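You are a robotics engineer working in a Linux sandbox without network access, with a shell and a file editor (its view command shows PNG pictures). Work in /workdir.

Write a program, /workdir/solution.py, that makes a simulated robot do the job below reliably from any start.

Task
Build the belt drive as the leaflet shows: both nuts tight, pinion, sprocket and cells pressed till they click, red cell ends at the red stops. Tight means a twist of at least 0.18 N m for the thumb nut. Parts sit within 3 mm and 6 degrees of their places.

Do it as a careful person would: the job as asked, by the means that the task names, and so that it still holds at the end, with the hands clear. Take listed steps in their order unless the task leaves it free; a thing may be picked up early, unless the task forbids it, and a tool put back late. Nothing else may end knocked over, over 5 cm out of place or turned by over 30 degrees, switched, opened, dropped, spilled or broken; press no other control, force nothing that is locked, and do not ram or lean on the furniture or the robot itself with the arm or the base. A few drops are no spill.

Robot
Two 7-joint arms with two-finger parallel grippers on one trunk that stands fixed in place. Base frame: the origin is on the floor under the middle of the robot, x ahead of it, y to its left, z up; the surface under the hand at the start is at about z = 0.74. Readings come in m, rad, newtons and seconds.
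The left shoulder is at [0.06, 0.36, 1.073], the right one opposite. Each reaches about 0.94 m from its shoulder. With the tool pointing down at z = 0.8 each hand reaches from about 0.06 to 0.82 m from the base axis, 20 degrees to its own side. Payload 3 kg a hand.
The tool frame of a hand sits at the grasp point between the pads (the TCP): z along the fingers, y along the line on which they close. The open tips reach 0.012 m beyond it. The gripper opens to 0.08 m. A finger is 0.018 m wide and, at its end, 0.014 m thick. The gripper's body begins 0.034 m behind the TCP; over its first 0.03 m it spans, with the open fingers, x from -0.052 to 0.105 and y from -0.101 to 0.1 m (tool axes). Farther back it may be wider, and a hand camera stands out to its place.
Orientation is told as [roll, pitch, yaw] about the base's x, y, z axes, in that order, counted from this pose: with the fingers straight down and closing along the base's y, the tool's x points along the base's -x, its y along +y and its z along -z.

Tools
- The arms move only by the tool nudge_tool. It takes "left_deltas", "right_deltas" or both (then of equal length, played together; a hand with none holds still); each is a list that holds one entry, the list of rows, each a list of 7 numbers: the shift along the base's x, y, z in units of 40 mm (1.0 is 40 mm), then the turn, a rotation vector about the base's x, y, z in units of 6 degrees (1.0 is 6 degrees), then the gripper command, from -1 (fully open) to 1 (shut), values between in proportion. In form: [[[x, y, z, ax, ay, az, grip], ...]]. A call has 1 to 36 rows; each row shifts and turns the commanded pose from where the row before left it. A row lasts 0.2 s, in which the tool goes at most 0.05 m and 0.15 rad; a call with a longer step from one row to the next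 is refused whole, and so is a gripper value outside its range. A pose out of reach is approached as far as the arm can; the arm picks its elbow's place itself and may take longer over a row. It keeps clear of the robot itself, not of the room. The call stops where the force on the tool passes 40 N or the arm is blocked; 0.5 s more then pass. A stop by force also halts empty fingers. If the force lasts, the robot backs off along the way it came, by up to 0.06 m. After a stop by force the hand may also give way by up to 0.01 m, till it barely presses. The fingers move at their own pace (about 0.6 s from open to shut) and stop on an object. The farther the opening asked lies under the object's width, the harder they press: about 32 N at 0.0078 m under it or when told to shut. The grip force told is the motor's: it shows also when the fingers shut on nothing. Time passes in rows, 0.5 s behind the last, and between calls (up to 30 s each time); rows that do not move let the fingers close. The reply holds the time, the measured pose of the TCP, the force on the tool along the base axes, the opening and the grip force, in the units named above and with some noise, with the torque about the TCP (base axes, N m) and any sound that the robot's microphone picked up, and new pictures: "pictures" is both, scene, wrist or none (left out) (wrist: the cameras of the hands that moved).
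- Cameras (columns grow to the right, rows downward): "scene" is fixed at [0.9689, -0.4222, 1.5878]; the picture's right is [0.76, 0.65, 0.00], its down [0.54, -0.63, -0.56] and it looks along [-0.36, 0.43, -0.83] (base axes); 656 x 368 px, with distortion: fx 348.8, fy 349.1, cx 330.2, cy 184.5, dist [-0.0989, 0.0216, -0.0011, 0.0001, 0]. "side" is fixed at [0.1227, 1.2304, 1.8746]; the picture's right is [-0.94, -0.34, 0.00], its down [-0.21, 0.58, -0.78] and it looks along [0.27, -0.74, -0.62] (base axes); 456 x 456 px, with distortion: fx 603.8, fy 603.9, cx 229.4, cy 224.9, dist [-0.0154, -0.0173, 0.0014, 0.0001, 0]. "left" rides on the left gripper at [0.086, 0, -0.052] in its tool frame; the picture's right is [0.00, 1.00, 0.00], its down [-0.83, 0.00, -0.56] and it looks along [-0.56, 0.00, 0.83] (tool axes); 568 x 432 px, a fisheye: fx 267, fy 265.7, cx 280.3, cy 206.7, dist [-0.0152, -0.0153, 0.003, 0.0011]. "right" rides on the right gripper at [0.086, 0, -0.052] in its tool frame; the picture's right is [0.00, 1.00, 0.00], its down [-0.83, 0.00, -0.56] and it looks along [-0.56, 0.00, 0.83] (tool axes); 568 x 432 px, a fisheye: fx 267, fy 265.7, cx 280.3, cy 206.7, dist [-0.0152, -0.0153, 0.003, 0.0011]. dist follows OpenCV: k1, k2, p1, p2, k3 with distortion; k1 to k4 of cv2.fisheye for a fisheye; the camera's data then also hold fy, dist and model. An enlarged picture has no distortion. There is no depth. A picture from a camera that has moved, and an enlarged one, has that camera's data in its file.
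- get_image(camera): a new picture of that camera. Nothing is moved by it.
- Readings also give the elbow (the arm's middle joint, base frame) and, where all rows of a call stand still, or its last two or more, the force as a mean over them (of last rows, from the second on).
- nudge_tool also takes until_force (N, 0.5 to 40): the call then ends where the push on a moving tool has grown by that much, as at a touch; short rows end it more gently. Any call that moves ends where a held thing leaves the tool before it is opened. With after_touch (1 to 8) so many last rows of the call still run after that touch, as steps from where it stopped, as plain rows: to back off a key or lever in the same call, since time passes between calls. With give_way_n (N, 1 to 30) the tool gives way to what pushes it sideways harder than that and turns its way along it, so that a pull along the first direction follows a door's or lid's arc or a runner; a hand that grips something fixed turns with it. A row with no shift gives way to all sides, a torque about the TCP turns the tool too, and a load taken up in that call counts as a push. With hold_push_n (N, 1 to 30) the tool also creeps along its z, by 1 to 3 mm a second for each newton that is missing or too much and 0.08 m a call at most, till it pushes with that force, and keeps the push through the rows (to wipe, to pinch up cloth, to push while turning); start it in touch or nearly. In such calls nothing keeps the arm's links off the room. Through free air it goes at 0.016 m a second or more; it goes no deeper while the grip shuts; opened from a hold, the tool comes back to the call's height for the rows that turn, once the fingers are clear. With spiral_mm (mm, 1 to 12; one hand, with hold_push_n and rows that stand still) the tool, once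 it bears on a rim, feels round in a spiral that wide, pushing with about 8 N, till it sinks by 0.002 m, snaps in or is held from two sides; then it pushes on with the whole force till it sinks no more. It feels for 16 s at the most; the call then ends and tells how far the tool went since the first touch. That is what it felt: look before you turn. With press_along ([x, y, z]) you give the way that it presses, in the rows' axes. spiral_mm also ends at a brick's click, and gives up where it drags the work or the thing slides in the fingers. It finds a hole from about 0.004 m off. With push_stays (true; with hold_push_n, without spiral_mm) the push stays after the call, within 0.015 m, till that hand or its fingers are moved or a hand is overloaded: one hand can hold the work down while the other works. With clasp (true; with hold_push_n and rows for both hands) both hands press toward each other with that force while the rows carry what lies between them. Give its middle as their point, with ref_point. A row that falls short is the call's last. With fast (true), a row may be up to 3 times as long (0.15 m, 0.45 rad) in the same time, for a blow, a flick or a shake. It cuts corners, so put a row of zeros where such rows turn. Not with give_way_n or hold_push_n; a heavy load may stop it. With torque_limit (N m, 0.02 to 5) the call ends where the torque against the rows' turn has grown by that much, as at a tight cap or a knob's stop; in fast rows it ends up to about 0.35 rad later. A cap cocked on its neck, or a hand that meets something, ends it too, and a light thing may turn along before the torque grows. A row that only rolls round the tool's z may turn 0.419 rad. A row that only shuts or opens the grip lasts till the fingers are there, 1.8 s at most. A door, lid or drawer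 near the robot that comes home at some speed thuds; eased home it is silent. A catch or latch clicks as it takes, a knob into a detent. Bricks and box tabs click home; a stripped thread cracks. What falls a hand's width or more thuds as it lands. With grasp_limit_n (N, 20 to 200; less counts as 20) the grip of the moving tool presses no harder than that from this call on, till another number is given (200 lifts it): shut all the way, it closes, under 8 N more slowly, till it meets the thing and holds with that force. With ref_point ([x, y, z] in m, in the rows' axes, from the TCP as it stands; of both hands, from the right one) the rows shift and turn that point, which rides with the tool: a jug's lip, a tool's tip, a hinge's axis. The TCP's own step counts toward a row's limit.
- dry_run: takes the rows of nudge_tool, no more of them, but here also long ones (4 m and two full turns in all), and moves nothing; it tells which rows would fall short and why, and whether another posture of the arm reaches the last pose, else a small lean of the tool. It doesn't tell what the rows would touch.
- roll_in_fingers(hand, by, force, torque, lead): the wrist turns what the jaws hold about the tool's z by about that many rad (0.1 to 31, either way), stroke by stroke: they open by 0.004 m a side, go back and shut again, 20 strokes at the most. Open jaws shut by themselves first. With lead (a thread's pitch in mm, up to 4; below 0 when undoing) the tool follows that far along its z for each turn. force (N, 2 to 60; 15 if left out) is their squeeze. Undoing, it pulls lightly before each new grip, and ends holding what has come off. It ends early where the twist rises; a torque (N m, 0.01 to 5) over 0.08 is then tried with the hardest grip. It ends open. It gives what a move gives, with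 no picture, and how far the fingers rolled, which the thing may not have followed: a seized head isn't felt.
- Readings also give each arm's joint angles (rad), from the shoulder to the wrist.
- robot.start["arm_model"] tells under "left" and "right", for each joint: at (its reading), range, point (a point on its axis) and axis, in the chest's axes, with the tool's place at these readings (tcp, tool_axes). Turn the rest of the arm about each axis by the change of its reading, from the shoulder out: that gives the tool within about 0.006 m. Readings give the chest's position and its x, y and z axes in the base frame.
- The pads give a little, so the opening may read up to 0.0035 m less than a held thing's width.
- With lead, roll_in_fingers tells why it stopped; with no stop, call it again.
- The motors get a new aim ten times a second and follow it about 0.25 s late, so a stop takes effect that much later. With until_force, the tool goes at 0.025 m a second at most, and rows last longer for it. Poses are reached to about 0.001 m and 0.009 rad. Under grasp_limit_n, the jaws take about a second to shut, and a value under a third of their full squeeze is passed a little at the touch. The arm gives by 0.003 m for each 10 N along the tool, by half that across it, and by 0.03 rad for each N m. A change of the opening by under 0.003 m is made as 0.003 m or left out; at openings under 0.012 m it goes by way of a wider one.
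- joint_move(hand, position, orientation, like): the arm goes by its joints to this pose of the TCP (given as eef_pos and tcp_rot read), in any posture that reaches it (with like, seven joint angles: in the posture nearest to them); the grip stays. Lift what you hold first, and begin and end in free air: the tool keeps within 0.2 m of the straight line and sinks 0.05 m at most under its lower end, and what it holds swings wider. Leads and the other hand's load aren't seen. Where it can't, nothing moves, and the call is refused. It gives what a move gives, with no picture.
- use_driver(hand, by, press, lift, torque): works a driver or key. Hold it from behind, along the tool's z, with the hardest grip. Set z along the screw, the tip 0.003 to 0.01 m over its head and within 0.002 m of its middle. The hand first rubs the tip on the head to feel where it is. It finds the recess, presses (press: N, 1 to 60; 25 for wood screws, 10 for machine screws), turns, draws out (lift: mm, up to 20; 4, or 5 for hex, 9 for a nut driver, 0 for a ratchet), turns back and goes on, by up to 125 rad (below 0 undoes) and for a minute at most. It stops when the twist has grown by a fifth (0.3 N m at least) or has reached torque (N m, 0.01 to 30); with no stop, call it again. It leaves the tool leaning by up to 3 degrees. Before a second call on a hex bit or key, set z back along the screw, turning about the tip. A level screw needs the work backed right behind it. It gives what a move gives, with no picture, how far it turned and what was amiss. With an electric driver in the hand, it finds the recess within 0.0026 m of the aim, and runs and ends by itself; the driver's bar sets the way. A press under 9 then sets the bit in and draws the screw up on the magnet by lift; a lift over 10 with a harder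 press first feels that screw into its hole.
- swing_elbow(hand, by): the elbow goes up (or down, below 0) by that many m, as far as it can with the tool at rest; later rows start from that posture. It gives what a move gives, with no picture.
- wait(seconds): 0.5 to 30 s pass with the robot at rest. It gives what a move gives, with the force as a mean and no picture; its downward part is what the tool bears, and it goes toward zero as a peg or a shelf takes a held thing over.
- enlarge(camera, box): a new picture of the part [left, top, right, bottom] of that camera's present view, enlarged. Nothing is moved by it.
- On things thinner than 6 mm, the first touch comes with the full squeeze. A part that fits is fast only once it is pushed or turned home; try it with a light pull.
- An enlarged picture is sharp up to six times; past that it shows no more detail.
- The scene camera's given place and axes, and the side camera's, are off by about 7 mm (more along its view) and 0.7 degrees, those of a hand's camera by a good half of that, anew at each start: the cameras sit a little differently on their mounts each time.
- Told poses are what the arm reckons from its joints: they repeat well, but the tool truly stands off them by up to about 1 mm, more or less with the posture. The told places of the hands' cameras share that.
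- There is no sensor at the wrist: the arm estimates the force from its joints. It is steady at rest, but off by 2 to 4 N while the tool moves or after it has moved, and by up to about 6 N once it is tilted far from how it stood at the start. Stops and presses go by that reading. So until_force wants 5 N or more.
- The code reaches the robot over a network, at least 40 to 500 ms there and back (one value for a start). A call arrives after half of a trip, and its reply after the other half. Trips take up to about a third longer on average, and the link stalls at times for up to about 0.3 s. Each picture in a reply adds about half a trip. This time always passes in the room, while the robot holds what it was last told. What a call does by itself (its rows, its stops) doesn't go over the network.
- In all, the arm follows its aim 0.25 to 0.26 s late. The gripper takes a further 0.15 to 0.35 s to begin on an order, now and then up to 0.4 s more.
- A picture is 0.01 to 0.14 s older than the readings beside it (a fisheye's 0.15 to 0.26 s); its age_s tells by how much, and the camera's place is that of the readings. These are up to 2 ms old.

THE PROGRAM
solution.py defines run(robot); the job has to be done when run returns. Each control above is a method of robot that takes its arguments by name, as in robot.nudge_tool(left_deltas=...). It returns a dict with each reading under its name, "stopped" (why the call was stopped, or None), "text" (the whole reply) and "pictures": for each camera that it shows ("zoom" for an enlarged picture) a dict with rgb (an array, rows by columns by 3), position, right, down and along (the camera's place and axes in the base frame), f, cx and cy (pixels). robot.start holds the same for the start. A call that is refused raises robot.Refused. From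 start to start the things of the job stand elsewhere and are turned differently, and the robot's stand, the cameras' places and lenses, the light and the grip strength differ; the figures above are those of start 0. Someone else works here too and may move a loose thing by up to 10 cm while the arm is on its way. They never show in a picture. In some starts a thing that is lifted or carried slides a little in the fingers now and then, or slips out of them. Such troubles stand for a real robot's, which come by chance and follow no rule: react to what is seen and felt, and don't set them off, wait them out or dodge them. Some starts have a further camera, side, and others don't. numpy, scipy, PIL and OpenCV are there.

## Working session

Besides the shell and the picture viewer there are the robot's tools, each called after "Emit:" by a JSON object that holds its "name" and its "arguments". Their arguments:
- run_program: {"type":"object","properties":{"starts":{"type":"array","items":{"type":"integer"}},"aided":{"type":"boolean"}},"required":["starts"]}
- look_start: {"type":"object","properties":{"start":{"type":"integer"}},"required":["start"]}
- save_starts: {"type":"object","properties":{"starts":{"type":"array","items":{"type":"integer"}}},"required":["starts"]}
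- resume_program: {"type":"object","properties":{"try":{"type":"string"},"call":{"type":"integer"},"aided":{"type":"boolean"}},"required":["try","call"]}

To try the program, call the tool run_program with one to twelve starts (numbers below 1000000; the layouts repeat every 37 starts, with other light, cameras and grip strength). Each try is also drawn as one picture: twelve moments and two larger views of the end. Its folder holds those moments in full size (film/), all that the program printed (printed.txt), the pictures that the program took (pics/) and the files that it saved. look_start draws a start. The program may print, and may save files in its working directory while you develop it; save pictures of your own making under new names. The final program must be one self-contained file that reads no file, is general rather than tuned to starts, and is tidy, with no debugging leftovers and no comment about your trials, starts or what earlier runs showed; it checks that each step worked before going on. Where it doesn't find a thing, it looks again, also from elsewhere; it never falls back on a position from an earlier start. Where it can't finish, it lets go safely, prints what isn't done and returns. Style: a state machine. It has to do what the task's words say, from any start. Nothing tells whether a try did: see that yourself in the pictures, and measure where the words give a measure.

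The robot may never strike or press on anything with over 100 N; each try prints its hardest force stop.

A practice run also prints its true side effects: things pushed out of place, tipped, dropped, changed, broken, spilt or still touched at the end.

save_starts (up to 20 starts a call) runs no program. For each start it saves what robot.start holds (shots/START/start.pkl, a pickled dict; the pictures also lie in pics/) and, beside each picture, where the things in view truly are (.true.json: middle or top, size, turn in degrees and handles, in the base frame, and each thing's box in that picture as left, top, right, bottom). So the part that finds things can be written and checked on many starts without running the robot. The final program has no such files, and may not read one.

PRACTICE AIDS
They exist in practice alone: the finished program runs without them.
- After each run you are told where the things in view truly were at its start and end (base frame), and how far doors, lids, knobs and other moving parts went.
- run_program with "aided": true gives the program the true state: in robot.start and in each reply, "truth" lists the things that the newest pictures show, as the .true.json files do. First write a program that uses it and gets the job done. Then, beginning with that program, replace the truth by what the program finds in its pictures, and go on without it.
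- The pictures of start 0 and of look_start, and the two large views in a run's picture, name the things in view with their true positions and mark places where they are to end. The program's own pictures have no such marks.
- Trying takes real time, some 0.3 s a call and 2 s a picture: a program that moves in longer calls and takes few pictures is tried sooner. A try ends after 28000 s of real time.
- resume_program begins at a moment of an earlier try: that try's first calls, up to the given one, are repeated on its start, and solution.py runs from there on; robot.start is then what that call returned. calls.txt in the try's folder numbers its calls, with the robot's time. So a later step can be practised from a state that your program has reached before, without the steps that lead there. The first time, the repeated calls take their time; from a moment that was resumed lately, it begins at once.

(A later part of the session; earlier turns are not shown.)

Emit:
{"name": "run_program", "arguments": {"starts": [222,231,236,239,240,241,242,243,245,246,247,248], "aided": true}}

```text
start 222: the program ran to its end; ended at 1649 s after 759 calls; force stops 0; side effects: none; picture: runs/027_start222/film.png
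truly, at the start (base frame, m): can motor middle [0.558, 0.167, 0.771], turned 162.0 degrees; white bush middle [0.649, 0.286, 0.762], turned 85.0 degrees; white gear middle [0.701, -0.258, 0.757], turned -87.0 degrees; yellow bush middle [0.736, 0.08, 0.766], turned -179.0 degrees; yellow gear middle [0.799, -0.095, 0.757], turned -116.0 degrees; blue bush middle [0.773, 0.218, 0.77], turned -54.0 degrees; blue gear middle [0.518, -0.183, 0.763], turned -2.0 degrees; gear bridge middle [0.78, 0.043, 0.761], turned -90.0 degrees; motor pinion middle [0.595, 0.268, 0.762], turned -90.0 degrees; thumb nut middle [0.696, 0.224, 0.756], turned -13.0 degrees; thumb nut middle [0.769, 0.262, 0.756], turned 117.0 degrees; chain sprocket middle [0.564, -0.275, 0.756], turned -89.0 degrees; cell middle [0.877, -0.18, 0.747], turned 83.0 degrees; cell middle [0.82, -0.283, 0.756], turned 29.0 degrees; drive plate middle [0.658, 0.043, 0.792], turned -90.0 degrees; belt drive work board middle [0.68, 0.043, 0.751], turned -90.0 degrees
truly, at the end (base frame, m): can motor middle [0.684, 0.101, 0.774], turned 128.0 degrees; white bush middle [0.683, 0.069, 0.774], turned 84.0 degrees; white gear middle [0.683, 0.069, 0.795], turned -89.0 degrees; yellow bush middle [0.684, 0.037, 0.778], turned 178.0 degrees; yellow gear middle [0.683, 0.037, 0.803], turned -83.0 degrees; blue bush middle [0.684, 0.001, 0.782], turned -54.0 degrees; blue gear middle [0.683, 0.001, 0.82], turned 66.0 degrees; gear bridge middle [0.683, 0.043, 0.819], turned -90.0 degrees; motor pinion middle [0.684, 0.101, 0.791], turned -88.0 degrees; thumb nut middle [0.683, -0.045, 0.829], turned -33.0 degrees; thumb nut middle [0.683, 0.131, 0.829], turned 92.0 degrees; chain sprocket middle [0.683,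 0.001, 0.835], turned -79.0 degrees; cell middle [0.617, 0.081, 0.771], turned -90.0 degrees; cell middle [0.617, 0.005, 0.771], turned -89.0 degrees; blue t-shirt middle [0.782, -0.437, 0.775], its own corners (two of the hem, then the upper outer ends) [[0.705, -0.444, 0.745], [0.777, -0.435, 0.745], [0.833, -0.538, 0.745], [0.728, -0.362, 0.745]], the middle of its top edge [0.868, -0.461, 0.749], 20% lying open; laundry basket middle [0.78, -0.45, 0.78], turned -90.0 degrees
TW 2 0.18 [93.0] fingers rolled: 0.035 | stopped: the twist at the wrist rose to the torque asked for
TW 2 0.4 [92.0] fingers rolled: 2.007
TW0 [[93.0]]

start 231: the program ran to its end; ended at 1690 s after 830 calls; force stops 0; side effects: none; picture: runs/027_start231/film.png
truly, at the start (base frame, m): can motor middle [0.498, -0.047, 0.754], turned -92.0 degrees; white bush middle [0.793, 0.237, 0.762], turned -19.0 degrees; white gear middle [0.658, -0.339, 0.757], turned -107.0 degrees; yellow bush middle [0.715, 0.143, 0.766], turned -72.0 degrees; yellow gear middle [0.68, -0.227, 0.765], turned -90.0 degrees; blue bush middle [0.818, -0.088, 0.77], turned -86.0 degrees; blue gear middle [0.524, -0.203, 0.764], turned -83.0 degrees; gear bridge middle [0.78, -0.057, 0.761], turned -90.0 degrees; motor pinion middle [0.595, 0.168, 0.762], turned -90.0 degrees; thumb nut middle [0.754, 0.077, 0.756], turned -132.0 degrees; thumb nut middle [0.837, 0.137, 0.747], turned -78.0 degrees; chain sprocket middle [0.553, -0.327, 0.756], turned 154.0 degrees; cell middle [0.735, -0.203, 0.756], turned 65.0 degrees; cell middle [0.809, -0.383, 0.756], turned -14.0 degrees; drive plate middle [0.658, -0.057, 0.792], turned -90.0 degrees; belt drive work board middle [0.68,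 -0.057, 0.751], turned -90.0 degrees
truly, at the end (base frame, m): can motor middle [0.684, 0.001, 0.774], turned -19.0 degrees; white bush middle [0.684, -0.031, 0.774], turned -18.0 degrees; white gear middle [0.684, -0.031, 0.795], turned -108.0 degrees; yellow bush middle [0.683, -0.063, 0.778], turned -71.0 degrees; yellow gear middle [0.683, -0.063, 0.803], turned -61.0 degrees; blue bush middle [0.684, -0.099, 0.782], turned -86.0 degrees; blue gear middle [0.683, -0.099, 0.82], turned -80.0 degrees; gear bridge middle [0.684, -0.057, 0.819], turned -90.0 degrees; motor pinion middle [0.684, 0.001, 0.791], turned -149.0 degrees; thumb nut middle [0.684, 0.031, 0.829], turned -163.0 degrees; thumb nut middle [0.683, -0.145, 0.829], turned -169.0 degrees; chain sprocket middle [0.683, -0.099, 0.835], turned 153.0 degrees; cell middle [0.617, -0.095, 0.771], turned -91.0 degrees; cell middle [0.618, -0.019, 0.771], turned -91.0 degrees; blue t-shirt middle [0.783, -0.537, 0.775], its own corners (two of the hem, then the upper outer ends) [[0.705, -0.544, 0.745], [0.777, -0.534, 0.745], [0.834, -0.638, 0.745], [0.729, -0.461, 0.745]], the middle of its top edge [0.868, -0.561, 0.749], 20% lying open; laundry basket middle [0.78, -0.55, 0.78], turned -90.0 degrees
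Trouble in 'aim': the right arm was stopped: stopped in row 4 (right hand): the held thing left the tool; the commanded pose is now the measured one.
Trouble in 'set_down': the left arm was stopped: stopped in row 16 (left hand): the held thing left the tool; the commanded pose is now the measured one.
TW 2 0.18 [-161.0] fingers rolled: 0.0 | stopped: the twist at the wrist rose to the torque asked for
TW 2 0.4 [-163.0] fingers rolled: 2.007
TW0 [[-161.0]]

start 236: the program ran to its end; ended at 1507 s after 764 calls; force stops 0; side effects: none; picture: runs/027_start236/film.png
truly, at the start (base frame, m): can motor middle [0.564, 0.011, 0.771], turned 134.0 degrees; white bush middle [0.739, 0.213, 0.762], turned 129.0 degrees; white gear middle [0.618, -0.33, 0.761], turned 40.0 degrees; yellow bush middle [0.713, 0.133, 0.766], turned 23.0 degrees; yellow gear middle [0.68, -0.227, 0.765], turned -90.0 degrees; blue bush middle [0.66, 0.168, 0.77], turned -90.0 degrees; blue gear middle [0.562, -0.233, 0.77], turned 172.0 degrees; gear bridge middle [0.78, -0.057, 0.761], turned -90.0 degrees; motor pinion middle [0.595, 0.168, 0.762], turned -90.0 degrees; thumb nut middle [0.797, 0.113, 0.756], turned 167.0 degrees; thumb nut middle [0.783, 0.159, 0.756], turned 133.0 degrees; chain sprocket middle [0.517, -0.32, 0.747], turned 15.0 degrees; cell middle [0.755, -0.227, 0.762], turned -90.0 degrees; cell middle [0.789, -0.371, 0.756], turned -2.0 degrees; drive plate middle [0.658, -0.057, 0.792], turned -90.0 degrees; belt drive work board middle [0.68, -0.057, 0.751], turned -90.0 degrees
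truly, at the end (base frame, m): can motor middle [0.684, 0.002, 0.774], turned -167.0 degrees; white bush middle [0.684, -0.031, 0.774], turned 129.0 degrees; white gear middle [0.684, -0.031, 0.795], turned -172.0 degrees; yellow bush middle [0.684, -0.063, 0.778], turned 22.0 degrees; yellow gear middle [0.684, -0.063, 0.803], turned -135.0 degrees; blue bush middle [0.684, -0.099, 0.782], turned 128.0 degrees; blue gear middle [0.684, -0.099, 0.82], turned 158.0 degrees; gear bridge middle [0.684, -0.056, 0.819], turned -90.0 degrees; motor pinion middle [0.684, 0.002, 0.791], turned -30.0 degrees; thumb nut middle [0.684, -0.145, 0.829], turned -5.0 degrees; thumb nut middle [0.684, 0.031, 0.829], turned 100.0 degrees; chain sprocket middle [0.684, -0.099, 0.835], turned 24.0 degrees; cell middle [0.618, -0.095, 0.771], turned -90.0 degrees; cell middle [0.618, -0.019, 0.771], turned -90.0 degrees; blue t-shirt middle [0.783, -0.537, 0.775], its own corners (two of the hem, then the upper outer ends) [[0.705, -0.544, 0.745], [0.777, -0.534, 0.745], [0.834, -0.638, 0.745], [0.729, -0.461, 0.745]], the middle of its top edge [0.868, -0.561, 0.749], 20% lying open; laundry basket middle [0.78, -0.55, 0.78], turned -90.0 degrees
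TW 2 0.18 [100.0] fingers rolled: 0.035 | stopped: the twist at the wrist rose to the torque asked for
TW 2 0.4 [100.0] fingers rolled: 0.017 | stopped: the twist at the wrist rose to the torque asked for
TW0 [[100.0]]

start 239: the program ran to its end; ended at 1538 s after 737 calls; force stops 0; side effects: none; picture: runs/027_start239/film.png
truly, at the start (base frame, m): can motor middle [0.54, -0.029, 0.771], turned 58.0 degrees; white bush middle [0.521, 0.3, 0.746], turned -111.0 degrees; white gear middle [0.692, -0.237, 0.761], turned 127.0 degrees; yellow bush middle [0.78, 0.252, 0.766], turned 172.0 degrees; yellow gear middle [0.712, -0.12, 0.761], turned -176.0 degrees; blue bush middle [0.844, 0.153, 0.761], turned -99.0 degrees; blue gear middle [0.554, -0.137, 0.766], turned 20.0 degrees; gear bridge middle [0.78, 0.043, 0.761], turned -90.0 degrees; motor pinion middle [0.595, 0.268, 0.762], turned -90.0 degrees; thumb nut middle [0.757, 0.207, 0.756], turned 167.0 degrees; thumb nut middle [0.73, 0.268, 0.756], turned -90.0 degrees; chain sprocket middle [0.579, -0.253, 0.756], turned -144.0 degrees; cell middle [0.793, -0.18, 0.756], turned 79.0 degrees; cell middle [0.809, -0.255, 0.756], turned 134.0 degrees; drive plate middle [0.658, 0.043, 0.792], turned -90.0 degrees; belt drive work board middle [0.68, 0.043, 0.751], turned -90.0 degrees
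truly, at the end (base frame, m): can motor middle [0.684, 0.101, 0.774], turned 125.0 degrees; white gear middle [0.683, 0.069, 0.795], turned -51.0 degrees; yellow bush middle [0.684, 0.037, 0.778], turned 173.0 degrees; yellow gear middle [0.684, 0.037, 0.803], turned -109.0 degrees; blue bush middle [0.684, 0.001, 0.782], turned -98.0 degrees; blue gear middle [0.684, 0.001, 0.82], turned 21.0 degrees; gear bridge middle [0.684, 0.043, 0.819], turned -90.0 degrees; motor pinion middle [0.684, 0.101, 0.791], turned -53.0 degrees; thumb nut middle [0.684, 0.131, 0.829], turned 140.0 degrees; thumb nut middle [0.683, -0.045, 0.829], turned -115.0 degrees; chain sprocket middle [0.684, 0.001, 0.835], turned -143.0 degrees; cell middle [0.617, 0.005, 0.771], turned -90.0 degrees; cell middle [0.618, 0.081, 0.771], turned -90.0 degrees; blue t-shirt middle [0.783, -0.437, 0.775], its own corners (two of the hem, then the upper outer ends) [[0.705, -0.444, 0.745], [0.777, -0.434, 0.745], [0.834, -0.538, 0.745], [0.729, -0.361, 0.745]], the middle of its top edge [0.868, -0.461, 0.749], 20% lying open; laundry basket middle [0.78, -0.45, 0.78], turned -90.0 degrees
TW 2 0.18 [142.0] fingers rolled: 0.0 | stopped: the twist at the wrist rose to the torque asked for
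TW 2 0.4 [140.0] fingers rolled: 2.007
TW0 [[142.0]]

start 240: the program ran to its end; ended at 1829 s after 751 calls; force stops 0; side effects: none; picture: runs/027_start240/film.png
truly, at the start (base frame, m): can motor middle [0.554, 0.084, 0.771], turned 135.0 degrees; white bush middle [0.789, 0.327, 0.762], turned -152.0 degrees; white gear middle [0.736, -0.266, 0.757], turned 25.0 degrees; yellow bush middle [0.841, 0.054, 0.757], turned -148.0 degrees; yellow gear middle [0.822, -0.167, 0.757], turned -167.0 degrees; blue bush middle [0.816, 0.106, 0.77], turned -56.0 degrees; blue gear middle [0.551, -0.104, 0.766], turned -103.0 degrees; gear bridge middle [0.78, 0.043, 0.761], turned -90.0 degrees; motor pinion middle [0.595, 0.268, 0.762], turned -90.0 degrees; thumb nut middle [0.845, 0.174, 0.747], turned -161.0 degrees; thumb nut middle [0.798, 0.216, 0.756], turned 171.0 degrees; chain sprocket middle [0.591, -0.283, 0.756], turned -77.0 degrees; cell middle [0.803, -0.098, 0.756], turned -112.0 degrees; cell middle [0.822, -0.252, 0.756], turned 173.0 degrees; drive plate middle [0.658, 0.043, 0.792], turned -90.0 degrees; belt drive work board middle [0.68, 0.043, 0.751], turned -90.0 degrees
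truly, at the end (base frame, m): can motor middle [0.685, 0.101, 0.774], turned 173.0 degrees; white bush middle [0.684, 0.069, 0.774], turned -151.0 degrees; white gear middle [0.684, 0.069, 0.795], turned -148.0 degrees; yellow bush middle [0.684, 0.038, 0.778], turned 106.0 degrees; yellow gear middle [0.684, 0.038, 0.803], turned -59.0 degrees; blue bush middle [0.684, 0.002, 0.782], turned -55.0 degrees; blue gear middle [0.684, 0.002, 0.82], turned -127.0 degrees; gear bridge middle [0.684, 0.044, 0.819], turned -91.0 degrees; motor pinion middle [0.685, 0.101, 0.791], turned -143.0 degrees; thumb nut middle [0.683, -0.044, 0.829], turned 60.0 degrees; thumb nut middle [0.685, 0.132, 0.829], turned 146.0 degrees; chain sprocket middle [0.684, 0.002, 0.835], turned -77.0 degrees; cell middle [0.618, 0.006, 0.771], turned -90.0 degrees; cell middle [0.618, 0.082, 0.771], turned -91.0 degrees; blue t-shirt middle [0.783, -0.437, 0.775], its own corners (two of the hem, then the upper outer ends) [[0.705, -0.444, 0.745], [0.777, -0.434, 0.745], [0.834, -0.538, 0.745], [0.729, -0.361, 0.745]], the middle of its top edge [0.868, -0.461, 0.749], 20% lying open; laundry basket middle [0.78, -0.45, 0.78], turned -90.0 degrees
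Trouble in 'set_down': the left arm was stopped: stopped in row 26 (left hand): the held thing left the tool; the commanded pose is now the measured one.
TW 2 0.18 [147.0] fingers rolled: 0.035 | stopped: the twist at the wrist rose to the torque asked for
TW 2 0.4 [146.0] fingers rolled: 2.007
TW0 [[147.0]]

start 241: the program ran to its end; ended at 1579 s after 756 calls; force stops 0; side effects: none; picture: runs/027_start241/film.png
truly, at the start (base frame, m): can motor middle [0.62, 0.277, 0.771], turned -96.0 degrees; white bush middle [0.739, 0.409, 0.762], turned 108.0 degrees; white gear middle [0.698, -0.185, 0.761], turned 144.0 degrees; yellow bush middle [0.842, 0.284, 0.757], turned 91.0 degrees; yellow gear middle [0.68, -0.077, 0.765], turned -90.0 degrees; blue bush middle [0.812, 0.202, 0.77], turned -99.0 degrees; blue gear middle [0.538, -0.098, 0.766], turned -52.0 degrees; gear bridge middle [0.78, 0.093, 0.761], turned -90.0 degrees; motor pinion middle [0.595, 0.318, 0.762], turned -90.0 degrees; thumb nut middle [0.802, 0.295, 0.756], turned -170.0 degrees; thumb nut middle [0.73, 0.318, 0.756], turned -90.0 degrees; chain sprocket middle [0.576, -0.192, 0.756], turned -104.0 degrees; cell middle [0.802, -0.057, 0.756], turned 71.0 degrees; cell middle [0.822, -0.152, 0.756], turned -5.0 degrees; drive plate middle [0.658, 0.093, 0.792], turned -90.0 degrees; belt drive work board middle [0.68, 0.093, 0.751], turned -90.0 degrees
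truly, at the end (base frame, m): can motor middle [0.684, 0.151, 0.774], turned -154.0 degrees; white bush middle [0.684, 0.119, 0.774], turned 104.0 degrees; white gear middle [0.684, 0.119, 0.795], turned -99.0 degrees; yellow bush middle [0.684, 0.087, 0.778], turned 91.0 degrees; yellow gear middle [0.684, 0.086, 0.803], turned -93.0 degrees; blue bush middle [0.683, 0.051, 0.782], turned -104.0 degrees; blue gear middle [0.684, 0.051, 0.82], turned -30.0 degrees; gear bridge middle [0.683, 0.093, 0.819], turned -90.0 degrees; motor pinion middle [0.684, 0.151, 0.791], turned -159.0 degrees; thumb nut middle [0.684, 0.181, 0.829], turned 169.0 degrees; thumb nut middle [0.683, 0.005, 0.829], turned -117.0 degrees; chain sprocket middle [0.684, 0.051, 0.835], turned -126.0 degrees; cell middle [0.618, 0.131, 0.771], turned -90.0 degrees; cell middle [0.618, 0.055, 0.771], turned -90.0 degrees; blue t-shirt middle [0.782, -0.387, 0.775], its own corners (two of the hem, then the upper outer ends) [[0.705, -0.394, 0.745], [0.777, -0.385, 0.745], [0.833, -0.488, 0.745], [0.728, -0.312, 0.745]], the middle of its top edge [0.868, -0.411, 0.749], 20% lying open; laundry basket middle [0.78, -0.4, 0.78], turned -90.0 degrees
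The motor is no longer where it was.
TW 2 0.18 [170.0] fingers rolled: 0.0 | stopped: the twist at the wrist rose to the torque asked for
TW 2 0.4 [169.0] fingers rolled: 2.007
TW0 [[171.0]]

start 242: the program ran to its end; ended at 1486 s after 795 calls; force stops 0; side effects: none; picture: runs/027_start242/film.png
truly, at the start (base frame, m): can motor middle [0.459, -0.03, 0.762], turned -177.0 degrees; white bush middle [0.761, 0.267, 0.762], turned -153.0 degrees; white gear middle [0.609, -0.377, 0.757], turned 123.0 degrees; yellow bush middle [0.853, 0.058, 0.757], turned 94.0 degrees; yellow gear middle [0.68, -0.227, 0.765], turned -90.0 degrees; blue bush middle [0.695, 0.171, 0.77], turned -144.0 degrees; blue gear middle [0.563, -0.236, 0.77], turned 59.0 degrees; gear bridge middle [0.78, -0.057, 0.761], turned -90.0 degrees; motor pinion middle [0.595, 0.168, 0.762], turned -90.0 degrees; thumb nut middle [0.743, 0.094, 0.756], turned -87.0 degrees; thumb nut middle [0.815, 0.148, 0.756], turned -44.0 degrees; chain sprocket middle [0.507, -0.337, 0.747], turned -60.0 degrees; cell middle [0.755, -0.227, 0.762], turned -90.0 degrees; cell middle [0.695, -0.393, 0.756], turned -2.0 degrees; drive plate middle [0.658, -0.057, 0.792], turned -90.0 degrees; belt drive work board middle [0.68, -0.057, 0.751], turned -90.0 degrees
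truly, at the end (base frame, m): can motor middle [0.684, 0.001, 0.774], turned -175.0 degrees; white gear middle [0.683, -0.031, 0.795], turned 123.0 degrees; yellow bush middle [0.684, -0.063, 0.778], turned 95.0 degrees; yellow gear middle [0.683, -0.063, 0.803], turned -70.0 degrees; blue bush middle [0.683, -0.099, 0.782], turned -143.0 degrees; blue gear middle [0.683, -0.099, 0.82], turned 120.0 degrees; gear bridge middle [0.683, -0.057, 0.819], turned -90.0 degrees; motor pinion middle [0.684, 0.001, 0.791], turned -174.0 degrees; thumb nut middle [0.684, 0.031, 0.829], turned -115.0 degrees; thumb nut middle [0.683, -0.145, 0.829], turned 128.0 degrees; chain sprocket middle [0.683, -0.099, 0.835], turned -66.0 degrees; cell middle [0.617, -0.095, 0.771], turned -90.0 degrees; cell middle [0.618, -0.019, 0.771], turned -91.0 degrees; blue t-shirt middle [0.783, -0.537, 0.775], its own corners (two of the hem, then the upper outer ends) [[0.705, -0.544, 0.745], [0.777, -0.534, 0.745], [0.834, -0.638, 0.745], [0.729, -0.461, 0.745]], the middle of its top edge [0.868, -0.561, 0.749], 20% lying open; laundry basket middle [0.78, -0.55, 0.78], turned -90.0 degrees
Trouble in 'aim': the right arm was stopped: stopped in row 5 (right hand): the held thing left the tool; the commanded pose is now the measured one.
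TW 2 0.18 [-114.0] fingers rolled: 0.035 | stopped: the twist at the wrist rose to the torque asked for
TW 2 0.4 [-115.0] fingers rolled: 2.007
TW0 [[-114.0]]

start 243: the program ran to its end; ended at 1796 s after 816 calls; force stops 0; side effects: none; picture: runs/027_start243/film.png
truly, at the start (base frame, m): can motor middle [0.539, 0.27, 0.771], turned 139.0 degrees; white bush middle [0.688, 0.351, 0.762], turned -72.0 degrees; white gear middle [0.721, -0.169, 0.76], turned -135.0 degrees; yellow bush middle [0.742, 0.179, 0.766], turned 25.0 degrees; yellow gear middle [0.792, -0.045, 0.757], turned 175.0 degrees; blue bush middle [0.767, 0.307, 0.77], turned -156.0 degrees; blue gear middle [0.544, -0.062, 0.766], turned -122.0 degrees; gear bridge middle [0.78, 0.093, 0.761], turned -90.0 degrees; motor pinion middle [0.595, 0.318, 0.762], turned -90.0 degrees; thumb nut middle [0.718, 0.293, 0.756], turned 17.0 degrees; thumb nut middle [0.813, 0.317, 0.756], turned -1.0 degrees; chain sprocket middle [0.585, -0.208, 0.756], turned -141.0 degrees; cell middle [0.81, -0.108, 0.756], turned 51.0 degrees; cell middle [0.887, -0.245, 0.747], turned 58.0 degrees; drive plate middle [0.658, 0.093, 0.792], turned -90.0 degrees; blue t-shirt middle [0.783, -0.387, 0.775], its own corners (two of the hem, then the upper outer ends) [[0.705, -0.394, 0.745], [0.777, -0.384, 0.745], [0.833, -0.488, 0.745], [0.729, -0.311, 0.745]], the middle of its top edge [0.868, -0.411, 0.749], 20% lying open
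truly, at the end (base frame, m): can motor middle [0.685, 0.15, 0.774], turned 56.0 degrees; white bush middle [0.684, 0.119, 0.774], turned -73.0 degrees; white gear middle [0.684, 0.119, 0.795], turned 155.0 degrees; yellow bush middle [0.683, 0.087, 0.778], turned 24.0 degrees; yellow gear middle [0.683, 0.087, 0.803], turned -136.0 degrees; blue bush middle [0.683, 0.051, 0.782], turned -157.0 degrees; blue gear middle [0.683, 0.05, 0.82], turned 113.0 degrees; gear bridge middle [0.683, 0.093, 0.819], turned -90.0 degrees; motor pinion middle [0.685, 0.15, 0.791], turned -165.0 degrees; thumb nut middle [0.683, 0.004, 0.829], turned -14.0 degrees; thumb nut middle [0.684, 0.18, 0.829], turned 89.0 degrees; chain sprocket middle [0.683, 0.05, 0.835], turned -135.0 degrees; cell middle [0.617, 0.055, 0.771], turned -91.0 degrees; cell middle [0.618, 0.131, 0.771], turned -91.0 degrees; blue t-shirt middle [0.783, -0.387, 0.775], its own corners (two of the hem, then the upper outer ends) [[0.705, -0.394, 0.745], [0.777, -0.384, 0.745], [0.833, -0.488, 0.745], [0.729, -0.311, 0.745]], the middle of its top edge [0.868, -0.411, 0.749], 20% lying open; laundry basket middle [0.78, -0.4, 0.78], turned -90.0 degrees
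TW 2 0.18 [90.0] fingers rolled: 0.209 | stopped: the twist at the wrist rose to the torque asked for
TW 2 0.4 [89.0] fingers rolled: 0.017 | stopped: the twist at the wrist rose to the torque asked for
TW0 [[90.0]]

start 245: the program ran to its end; ended at 1538 s after 758 calls; force stops 0; side effects: none; picture: runs/027_start245/film.png
truly, at the start (base frame, m): can motor middle [0.569, 0.095, 0.771], turned -93.0 degrees; white bush middle [0.584, 0.312, 0.762], turned 131.0 degrees; white gear middle [0.594, -0.154, 0.762], turned -4.0 degrees; yellow bush middle [0.692, 0.257, 0.766], turned -42.0 degrees; yellow gear middle [0.813, -0.151, 0.757], turned 16.0 degrees; blue bush middle [0.846, 0.133, 0.751], turned 83.0 degrees; blue gear middle [0.522, -0.173, 0.763], turned -4.0 degrees; gear bridge middle [0.78, 0.043, 0.761], turned -90.0 degrees; motor pinion middle [0.595, 0.268, 0.762], turned -90.0 degrees; thumb nut middle [0.695, 0.198, 0.756], turned -26.0 degrees; thumb nut middle [0.807, 0.242, 0.756], turned 65.0 degrees; chain sprocket middle [0.562, -0.305, 0.754], turned 119.0 degrees; cell middle [0.731, -0.122, 0.756], turned -85.0 degrees; cell middle [0.798, -0.237, 0.756], turned 174.0 degrees; drive plate middle [0.658, 0.043, 0.792], turned -90.0 degrees; belt drive work board middle [0.68, 0.043, 0.751], turned -90.0 degrees
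truly, at the end (base frame, m): can motor middle [0.684, 0.101, 0.774], turned -142.0 degrees; white bush middle [0.683, 0.068, 0.774], turned 131.0 degrees; white gear middle [0.683, 0.068, 0.795], turned 35.0 degrees; yellow bush middle [0.683, 0.036, 0.778], turned -43.0 degrees; yellow gear middle [0.683, 0.037, 0.803], turned 64.0 degrees; blue bush middle [0.683, 0.001, 0.782], turned -124.0 degrees; blue gear middle [0.683, 0.001, 0.82], turned 69.0 degrees; gear bridge middle [0.684, 0.042, 0.819], turned -90.0 degrees; motor pinion middle [0.684, 0.101, 0.791], turned -170.0 degrees; thumb nut middle [0.683, -0.045, 0.829], turned -55.0 degrees; thumb nut middle [0.683, 0.131, 0.829], turned 36.0 degrees; chain sprocket middle [0.683, 0.001, 0.835], turned 163.0 degrees; cell middle [0.617, 0.081, 0.771], turned -90.0 degrees; cell middle [0.617, 0.005, 0.771], turned -90.0 degrees; blue t-shirt middle [0.783, -0.437, 0.775], its own corners (two of the hem, then the upper outer ends) [[0.705, -0.444, 0.745], [0.777, -0.434, 0.745], [0.834, -0.538, 0.745], [0.729, -0.361, 0.745]], the middle of its top edge [0.868, -0.461, 0.749], 20% lying open; laundry basket middle [0.78, -0.45, 0.78], turned -90.0 degrees
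TW 2 0.18 [37.0] fingers rolled: 0.017 | stopped: the twist at the wrist rose to the torque asked for
TW 2 0.4 [36.0] fingers rolled: 0.017 | stopped: the twist at the wrist rose to the torque asked for
TW0 [[37.0]]

start 246: the program ran to its end; ended at 1931 s after 785 calls; force stops 0; side effects: none; picture: runs/027_start246/film.png
truly, at the start (base frame, m): can motor middle [0.546, -0.075, 0.771], turned -86.0 degrees; white bush middle [0.736, 0.246, 0.762], turned -2.0 degrees; white gear middle [0.516, -0.271, 0.753], turned -33.0 degrees; yellow bush middle [0.703, 0.078, 0.766], turned -161.0 degrees; yellow gear middle [0.684, -0.276, 0.757], turned -118.0 degrees; blue bush middle [0.763, 0.091, 0.77], turned -118.0 degrees; blue gear middle [0.595, -0.227, 0.774], turned -90.0 degrees; gear bridge middle [0.78, -0.057, 0.761], turned -90.0 degrees; motor pinion middle [0.595, 0.168, 0.762], turned -90.0 degrees; thumb nut middle [0.843, 0.044, 0.747], turned -179.0 degrees; thumb nut middle [0.714, 0.137, 0.756], turned 90.0 degrees; chain sprocket middle [0.595, -0.312, 0.764], turned -90.0 degrees; cell middle [0.808, -0.243, 0.756], turned -149.0 degrees; cell middle [0.864, -0.388, 0.747], turned -113.0 degrees; drive plate middle [0.658, -0.057, 0.792], turned -90.0 degrees; belt drive work board middle [0.68, -0.057, 0.751], turned -90.0 degrees
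truly, at the end (base frame, m): can motor middle [0.684, 0.002, 0.774], turned 117.0 degrees; white bush middle [0.683, -0.031, 0.774], turned -3.0 degrees; white gear middle [0.683, -0.031, 0.795], turned 101.0 degrees; yellow bush middle [0.683, -0.062, 0.778], turned 50.0 degrees; yellow gear middle [0.683, -0.063, 0.803], turned -118.0 degrees; blue bush middle [0.683, -0.098, 0.782], turned -118.0 degrees; blue gear middle [0.683, -0.098, 0.82], turned -89.0 degrees; gear bridge middle [0.683, -0.056, 0.819], turned -90.0 degrees; motor pinion middle [0.684, 0.002, 0.791], turned -127.0 degrees; thumb nut middle [0.683, -0.145, 0.829], turned -25.0 degrees; thumb nut middle [0.683, 0.031, 0.829], turned 60.0 degrees; chain sprocket middle [0.683, -0.098, 0.835], turned -90.0 degrees; cell middle [0.617, -0.094, 0.771], turned -91.0 degrees; cell middle [0.617, -0.018, 0.771], turned -90.0 degrees; blue t-shirt middle [0.783, -0.537, 0.775], its own corners (two of the hem, then the upper outer ends) [[0.705, -0.544, 0.745], [0.777, -0.534, 0.745], [0.834, -0.638, 0.745], [0.729, -0.461, 0.745]], the middle of its top edge [0.868, -0.561, 0.749], 20% lying open; laundry basket middle [0.78, -0.55, 0.78], turned -90.0 degrees
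TW 2 0.18 [61.0] fingers rolled: 0.192 | stopped: the twist at the wrist rose to the torque asked for
TW 2 0.4 [60.0] fingers rolled: 2.007
TW0 [[61.0]]

start 247: the program ran to its end; ended at 1719 s after 740 calls; force stops 0; side effects: none; picture: runs/027_start247/film.png
truly, at the start (base frame, m): can motor middle [0.476, 0.085, 0.762], turned 42.0 degrees; white bush middle [0.761, 0.309, 0.762], turned 62.0 degrees; white gear middle [0.68, -0.212, 0.765], turned -90.0 degrees; yellow bush middle [0.838, -0.049, 0.757], turned -167.0 degrees; yellow gear middle [0.704, -0.107, 0.761], turned 117.0 degrees; blue bush middle [0.746, 0.222, 0.77], turned 157.0 degrees; blue gear middle [0.514, -0.145, 0.762], turned 101.0 degrees; gear bridge middle [0.78, 0.043, 0.761], turned -90.0 degrees; motor pinion middle [0.595, 0.268, 0.762], turned -90.0 degrees; thumb nut middle [0.73, 0.183, 0.756], turned -22.0 degrees; thumb nut middle [0.73, 0.268, 0.756], turned -90.0 degrees; chain sprocket middle [0.576, -0.268, 0.756], turned 172.0 degrees; cell middle [0.746, -0.17, 0.759], turned -64.0 degrees; cell middle [0.678, -0.281, 0.756], turned 115.0 degrees; drive plate middle [0.658, 0.043, 0.792], turned -90.0 degrees; blue t-shirt middle [0.782, -0.437, 0.775], its own corners (two of the hem, then the upper outer ends) [[0.705, -0.444, 0.745], [0.777, -0.435, 0.745], [0.833, -0.538, 0.745], [0.728, -0.362, 0.745]], the middle of its top edge [0.868, -0.461, 0.749], 20% lying open
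truly, at the end (base frame, m): can motor middle [0.684, 0.101, 0.774], turned 113.0 degrees; white bush middle [0.683, 0.069, 0.774], turned 61.0 degrees; white gear middle [0.683, 0.069, 0.795], turned -57.0 degrees; yellow bush middle [0.683, 0.037, 0.778], turned -61.0 degrees; yellow gear middle [0.683, 0.037, 0.803], turned 104.0 degrees; blue bush middle [0.683, 0.001, 0.782], turned 157.0 degrees; blue gear middle [0.683, 0.001, 0.82], turned 62.0 degrees; gear bridge middle [0.683, 0.043, 0.819], turned -91.0 degrees; motor pinion middle [0.684, 0.101, 0.791], turned -141.0 degrees; thumb nut middle [0.683, -0.045, 0.829], turned -46.0 degrees; thumb nut middle [0.684, 0.131, 0.829], turned -114.0 degrees; chain sprocket middle [0.683, 0.001, 0.835], turned -98.0 degrees; cell middle [0.617, 0.005, 0.771], turned -90.0 degrees; cell middle [0.617, 0.081, 0.771], turned -91.0 degrees; blue t-shirt middle [0.782, -0.437, 0.775], its own corners (two of the hem, then the upper outer ends) [[0.705, -0.444, 0.745], [0.777, -0.435, 0.745], [0.833, -0.538, 0.745], [0.728, -0.362, 0.745]], the middle of its top edge [0.868, -0.461, 0.749], 20% lying open; laundry basket middle [0.78, -0.45, 0.78], turned -90.0 degrees
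TW 2 0.18 [-113.0] fingers rolled: 0.035 | stopped: the twist at the wrist rose to the torque asked for
TW 2 0.4 [-114.0] fingers rolled: 2.007
TW0 [[-113.0]]

start 248: the program ran to its end; ended at 1683 s after 733 calls; force stops 0; side effects: none; picture: runs/027_start248/film.png
truly, at the start (base frame, m): can motor middle [0.436, 0.146, 0.762], turned -113.0 degrees; white bush middle [0.701, 0.368, 0.762], turned -40.0 degrees; white gear middle [0.821, -0.254, 0.757], turned 77.0 degrees; yellow bush middle [0.844, -0.034, 0.757], turned 109.0 degrees; yellow gear middle [0.823, -0.172, 0.757], turned -4.0 degrees; blue bush middle [0.764, 0.202, 0.77], turned -161.0 degrees; blue gear middle [0.529, -0.176, 0.765], turned 68.0 degrees; gear bridge middle [0.78, 0.043, 0.761], turned -90.0 degrees; motor pinion middle [0.595, 0.268, 0.762], turned -90.0 degrees; thumb nut middle [0.824, 0.202, 0.756], turned 31.0 degrees; thumb nut middle [0.708, 0.251, 0.756], turned -133.0 degrees; chain sprocket middle [0.599, -0.263, 0.756], turned 62.0 degrees; cell middle [0.799, -0.1, 0.756], turned -62.0 degrees; cell middle [0.673, -0.239, 0.756], turned 120.0 degrees; drive plate middle [0.658, 0.043, 0.792], turned -90.0 degrees; belt drive work board middle [0.68, 0.043, 0.751], turned -90.0 degrees
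truly, at the end (base frame, m): can motor middle [0.684, 0.101, 0.774], turned -71.0 degrees; white bush middle [0.684, 0.069, 0.774], turned -38.0 degrees; white gear middle [0.684, 0.069, 0.795], turned 80.0 degrees; yellow bush middle [0.684, 0.037, 0.778], turned 108.0 degrees; yellow gear middle [0.684, 0.038, 0.803], turned 25.0 degrees; blue bush middle [0.684, 0.002, 0.782], turned -159.0 degrees; blue gear middle [0.685, 0.001, 0.82], turned 154.0 degrees; gear bridge middle [0.684, 0.044, 0.819], turned -90.0 degrees; motor pinion middle [0.684, 0.101, 0.791], turned -21.0 degrees; thumb nut middle [0.684, -0.045, 0.829], turned 8.0 degrees; thumb nut middle [0.684, 0.131, 0.829], turned -159.0 degrees; chain sprocket middle [0.685, 0.001, 0.835], turned 62.0 degrees; cell middle [0.618, 0.005, 0.771], turned -90.0 degrees; cell middle [0.618, 0.081, 0.771], turned -90.0 degrees; blue t-shirt middle [0.783, -0.437, 0.775], its own corners (two of the hem, then the upper outer ends) [[0.705, -0.444, 0.745], [0.777, -0.434, 0.745], [0.834, -0.538, 0.745], [0.729, -0.361, 0.745]], the middle of its top edge [0.868, -0.461, 0.749], 20% lying open; laundry basket middle [0.78, -0.45, 0.78], turned -90.0 degrees
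TW 2 0.18 [-158.0] fingers rolled: 0.384 | stopped: the twist at the wrist rose to the torque asked for
TW 2 0.4 [-159.0] fingers rolled: 2.007
TW0 [[-158.0]]
```

```bash
cd /workdir; for r in runs/027_*; do echo "== $r done=$(grep -c '^Done:' $r/spy.txt)"; grep -E "^(Trouble|The |There|Not done|Done, but)|push_out|look_|press t|regrip|set_down t|straighten" $r/spy.txt | cut -c1-130 | awk '{printf "%s; ", $0} END{print ""}' | sed 's/  */ /g' | cut -c1-900; done
```

```text
== runs/027_start222 done=14
[72] set_down t143; [114] press t211; Done: press the first cell in.; [139] set_down t262; [182] press t332; Done: press the second cell in.; Done: press the pinion on.; Done: press the sprocket on.; 
== runs/027_start231 done=14
[76] set_down t139; [120] press t206; Done: press the first cell in.; [142] push_out t244; [147] look_near_by t284; [188] press t351; Done: press the second cell in.; straighten right (-0.2,0.3,-0.1,1.8,0.0,1.0,-0.2); [221] set_down t422; Done: press the pinion on.; Trouble in 'aim': the right arm was stopped: stopped in row 4 (right hand): the held thing left the tool; the commanded pose is no; [497] look_near_by t827; [706] set_down t1300; Trouble in 'set_down': the left arm was stopped: stopped in row 16 (left hand): the held thing left the tool; the commanded pose i; [709] look_near_by t1306; Done: press the sprocket on.; 
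== runs/027_start236 done=14
[93] press t153; Done: press the first cell in.; [126] set_down t206; [172] press t274; Done: press the second cell in.; Done: press the pinion on.; [640] set_down t1132; Done: press the sprocket on.; 
== runs/027_start239 done=14
[96] press t162; Done: press the first cell in.; [145] press t237; Done: press the second cell in.; Done: press the pinion on.; straighten left (-0.0,-0.1,0.1,2.4,0.0,0.8,0.1); straighten left (-0.1,0.3,-0.1,1.8,0.0,1.0,-0.2); Done: press the sprocket on.; 
== runs/027_start240 done=14
[89] press t172; Done: press the first cell in.; [138] press t262; Done: press the second cell in.; Done: press the pinion on.; [618] set_down t1339; Trouble in 'set_down': the left arm was stopped: stopped in row 26 (left hand): the held thing left the tool; the commanded pose i; [621] look_near_by t1349; Done: press the sprocket on.; 
== runs/027_start241 done=14
[98] press t174; Done: press the first cell in.; [148] press t254; Done: press the second cell in.; The motor is no longer where it was.; [171] look_near_by t299; Done: press the pinion on.; Done: press the sprocket on.; 
== runs/027_start242 done=14
[96] press t146; Done: press the first cell in.; [125] set_down t193; Trouble in 'aim': the right arm was stopped: stopped in row 5 (right hand): the held thing left the tool; the commanded pose is no; [149] look_near_by t231; [193] press t288; Done: press the second cell in.; Done: press the pinion on.; [676] set_down t1112; Done: press the sprocket on.; 
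== runs/027_start243 done=14
[96] press t164; Done: press the first cell in.; [120] push_out t210; [128] look_near_by t245; [140] push_out t269; [148] look_near_by t303; [160] push_out t332; [168] look_near_by t363; [186] push_out t406; [193] look_near_by t442; [213] set_down t486; [250] press t542; Done: press the second cell in.; Done: press the pinion on.; Done: press the sprocket on.; 
== runs/027_start245 done=14
[97] press t160; Done: press the first cell in.; [129] set_down t212; [171] press t282; Done: press the second cell in.; Done: press the pinion on.; [368] set_down t593; straighten left (-0.1,0.3,-0.1,1.8,0.0,1.0,-0.2); Done: press the sprocket on.; 
== runs/027_start246 done=14
[93] press t189; Done: press the first cell in.; [122] push_out t254; [129] look_near_by t300; [141] push_out t329; [146] look_near_by t372; [189] press t449; Done: press the second cell in.; Done: press the pinion on.; [659] set_down t1495; Done: press the sprocket on.; 
== runs/027_start247 done=14
[96] press t192; Done: press the first cell in.; [150] press t301; Done: press the second cell in.; [247] press t478; Done: press the pinion on.; Done: press the sprocket on.; 
== runs/027_start248 done=14
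[96] press t174; Done: press the first cell in.; [144] press t260; Done: press the second cell in.; Done: press the pinion on.; Done: press the sprocket on.; 
```

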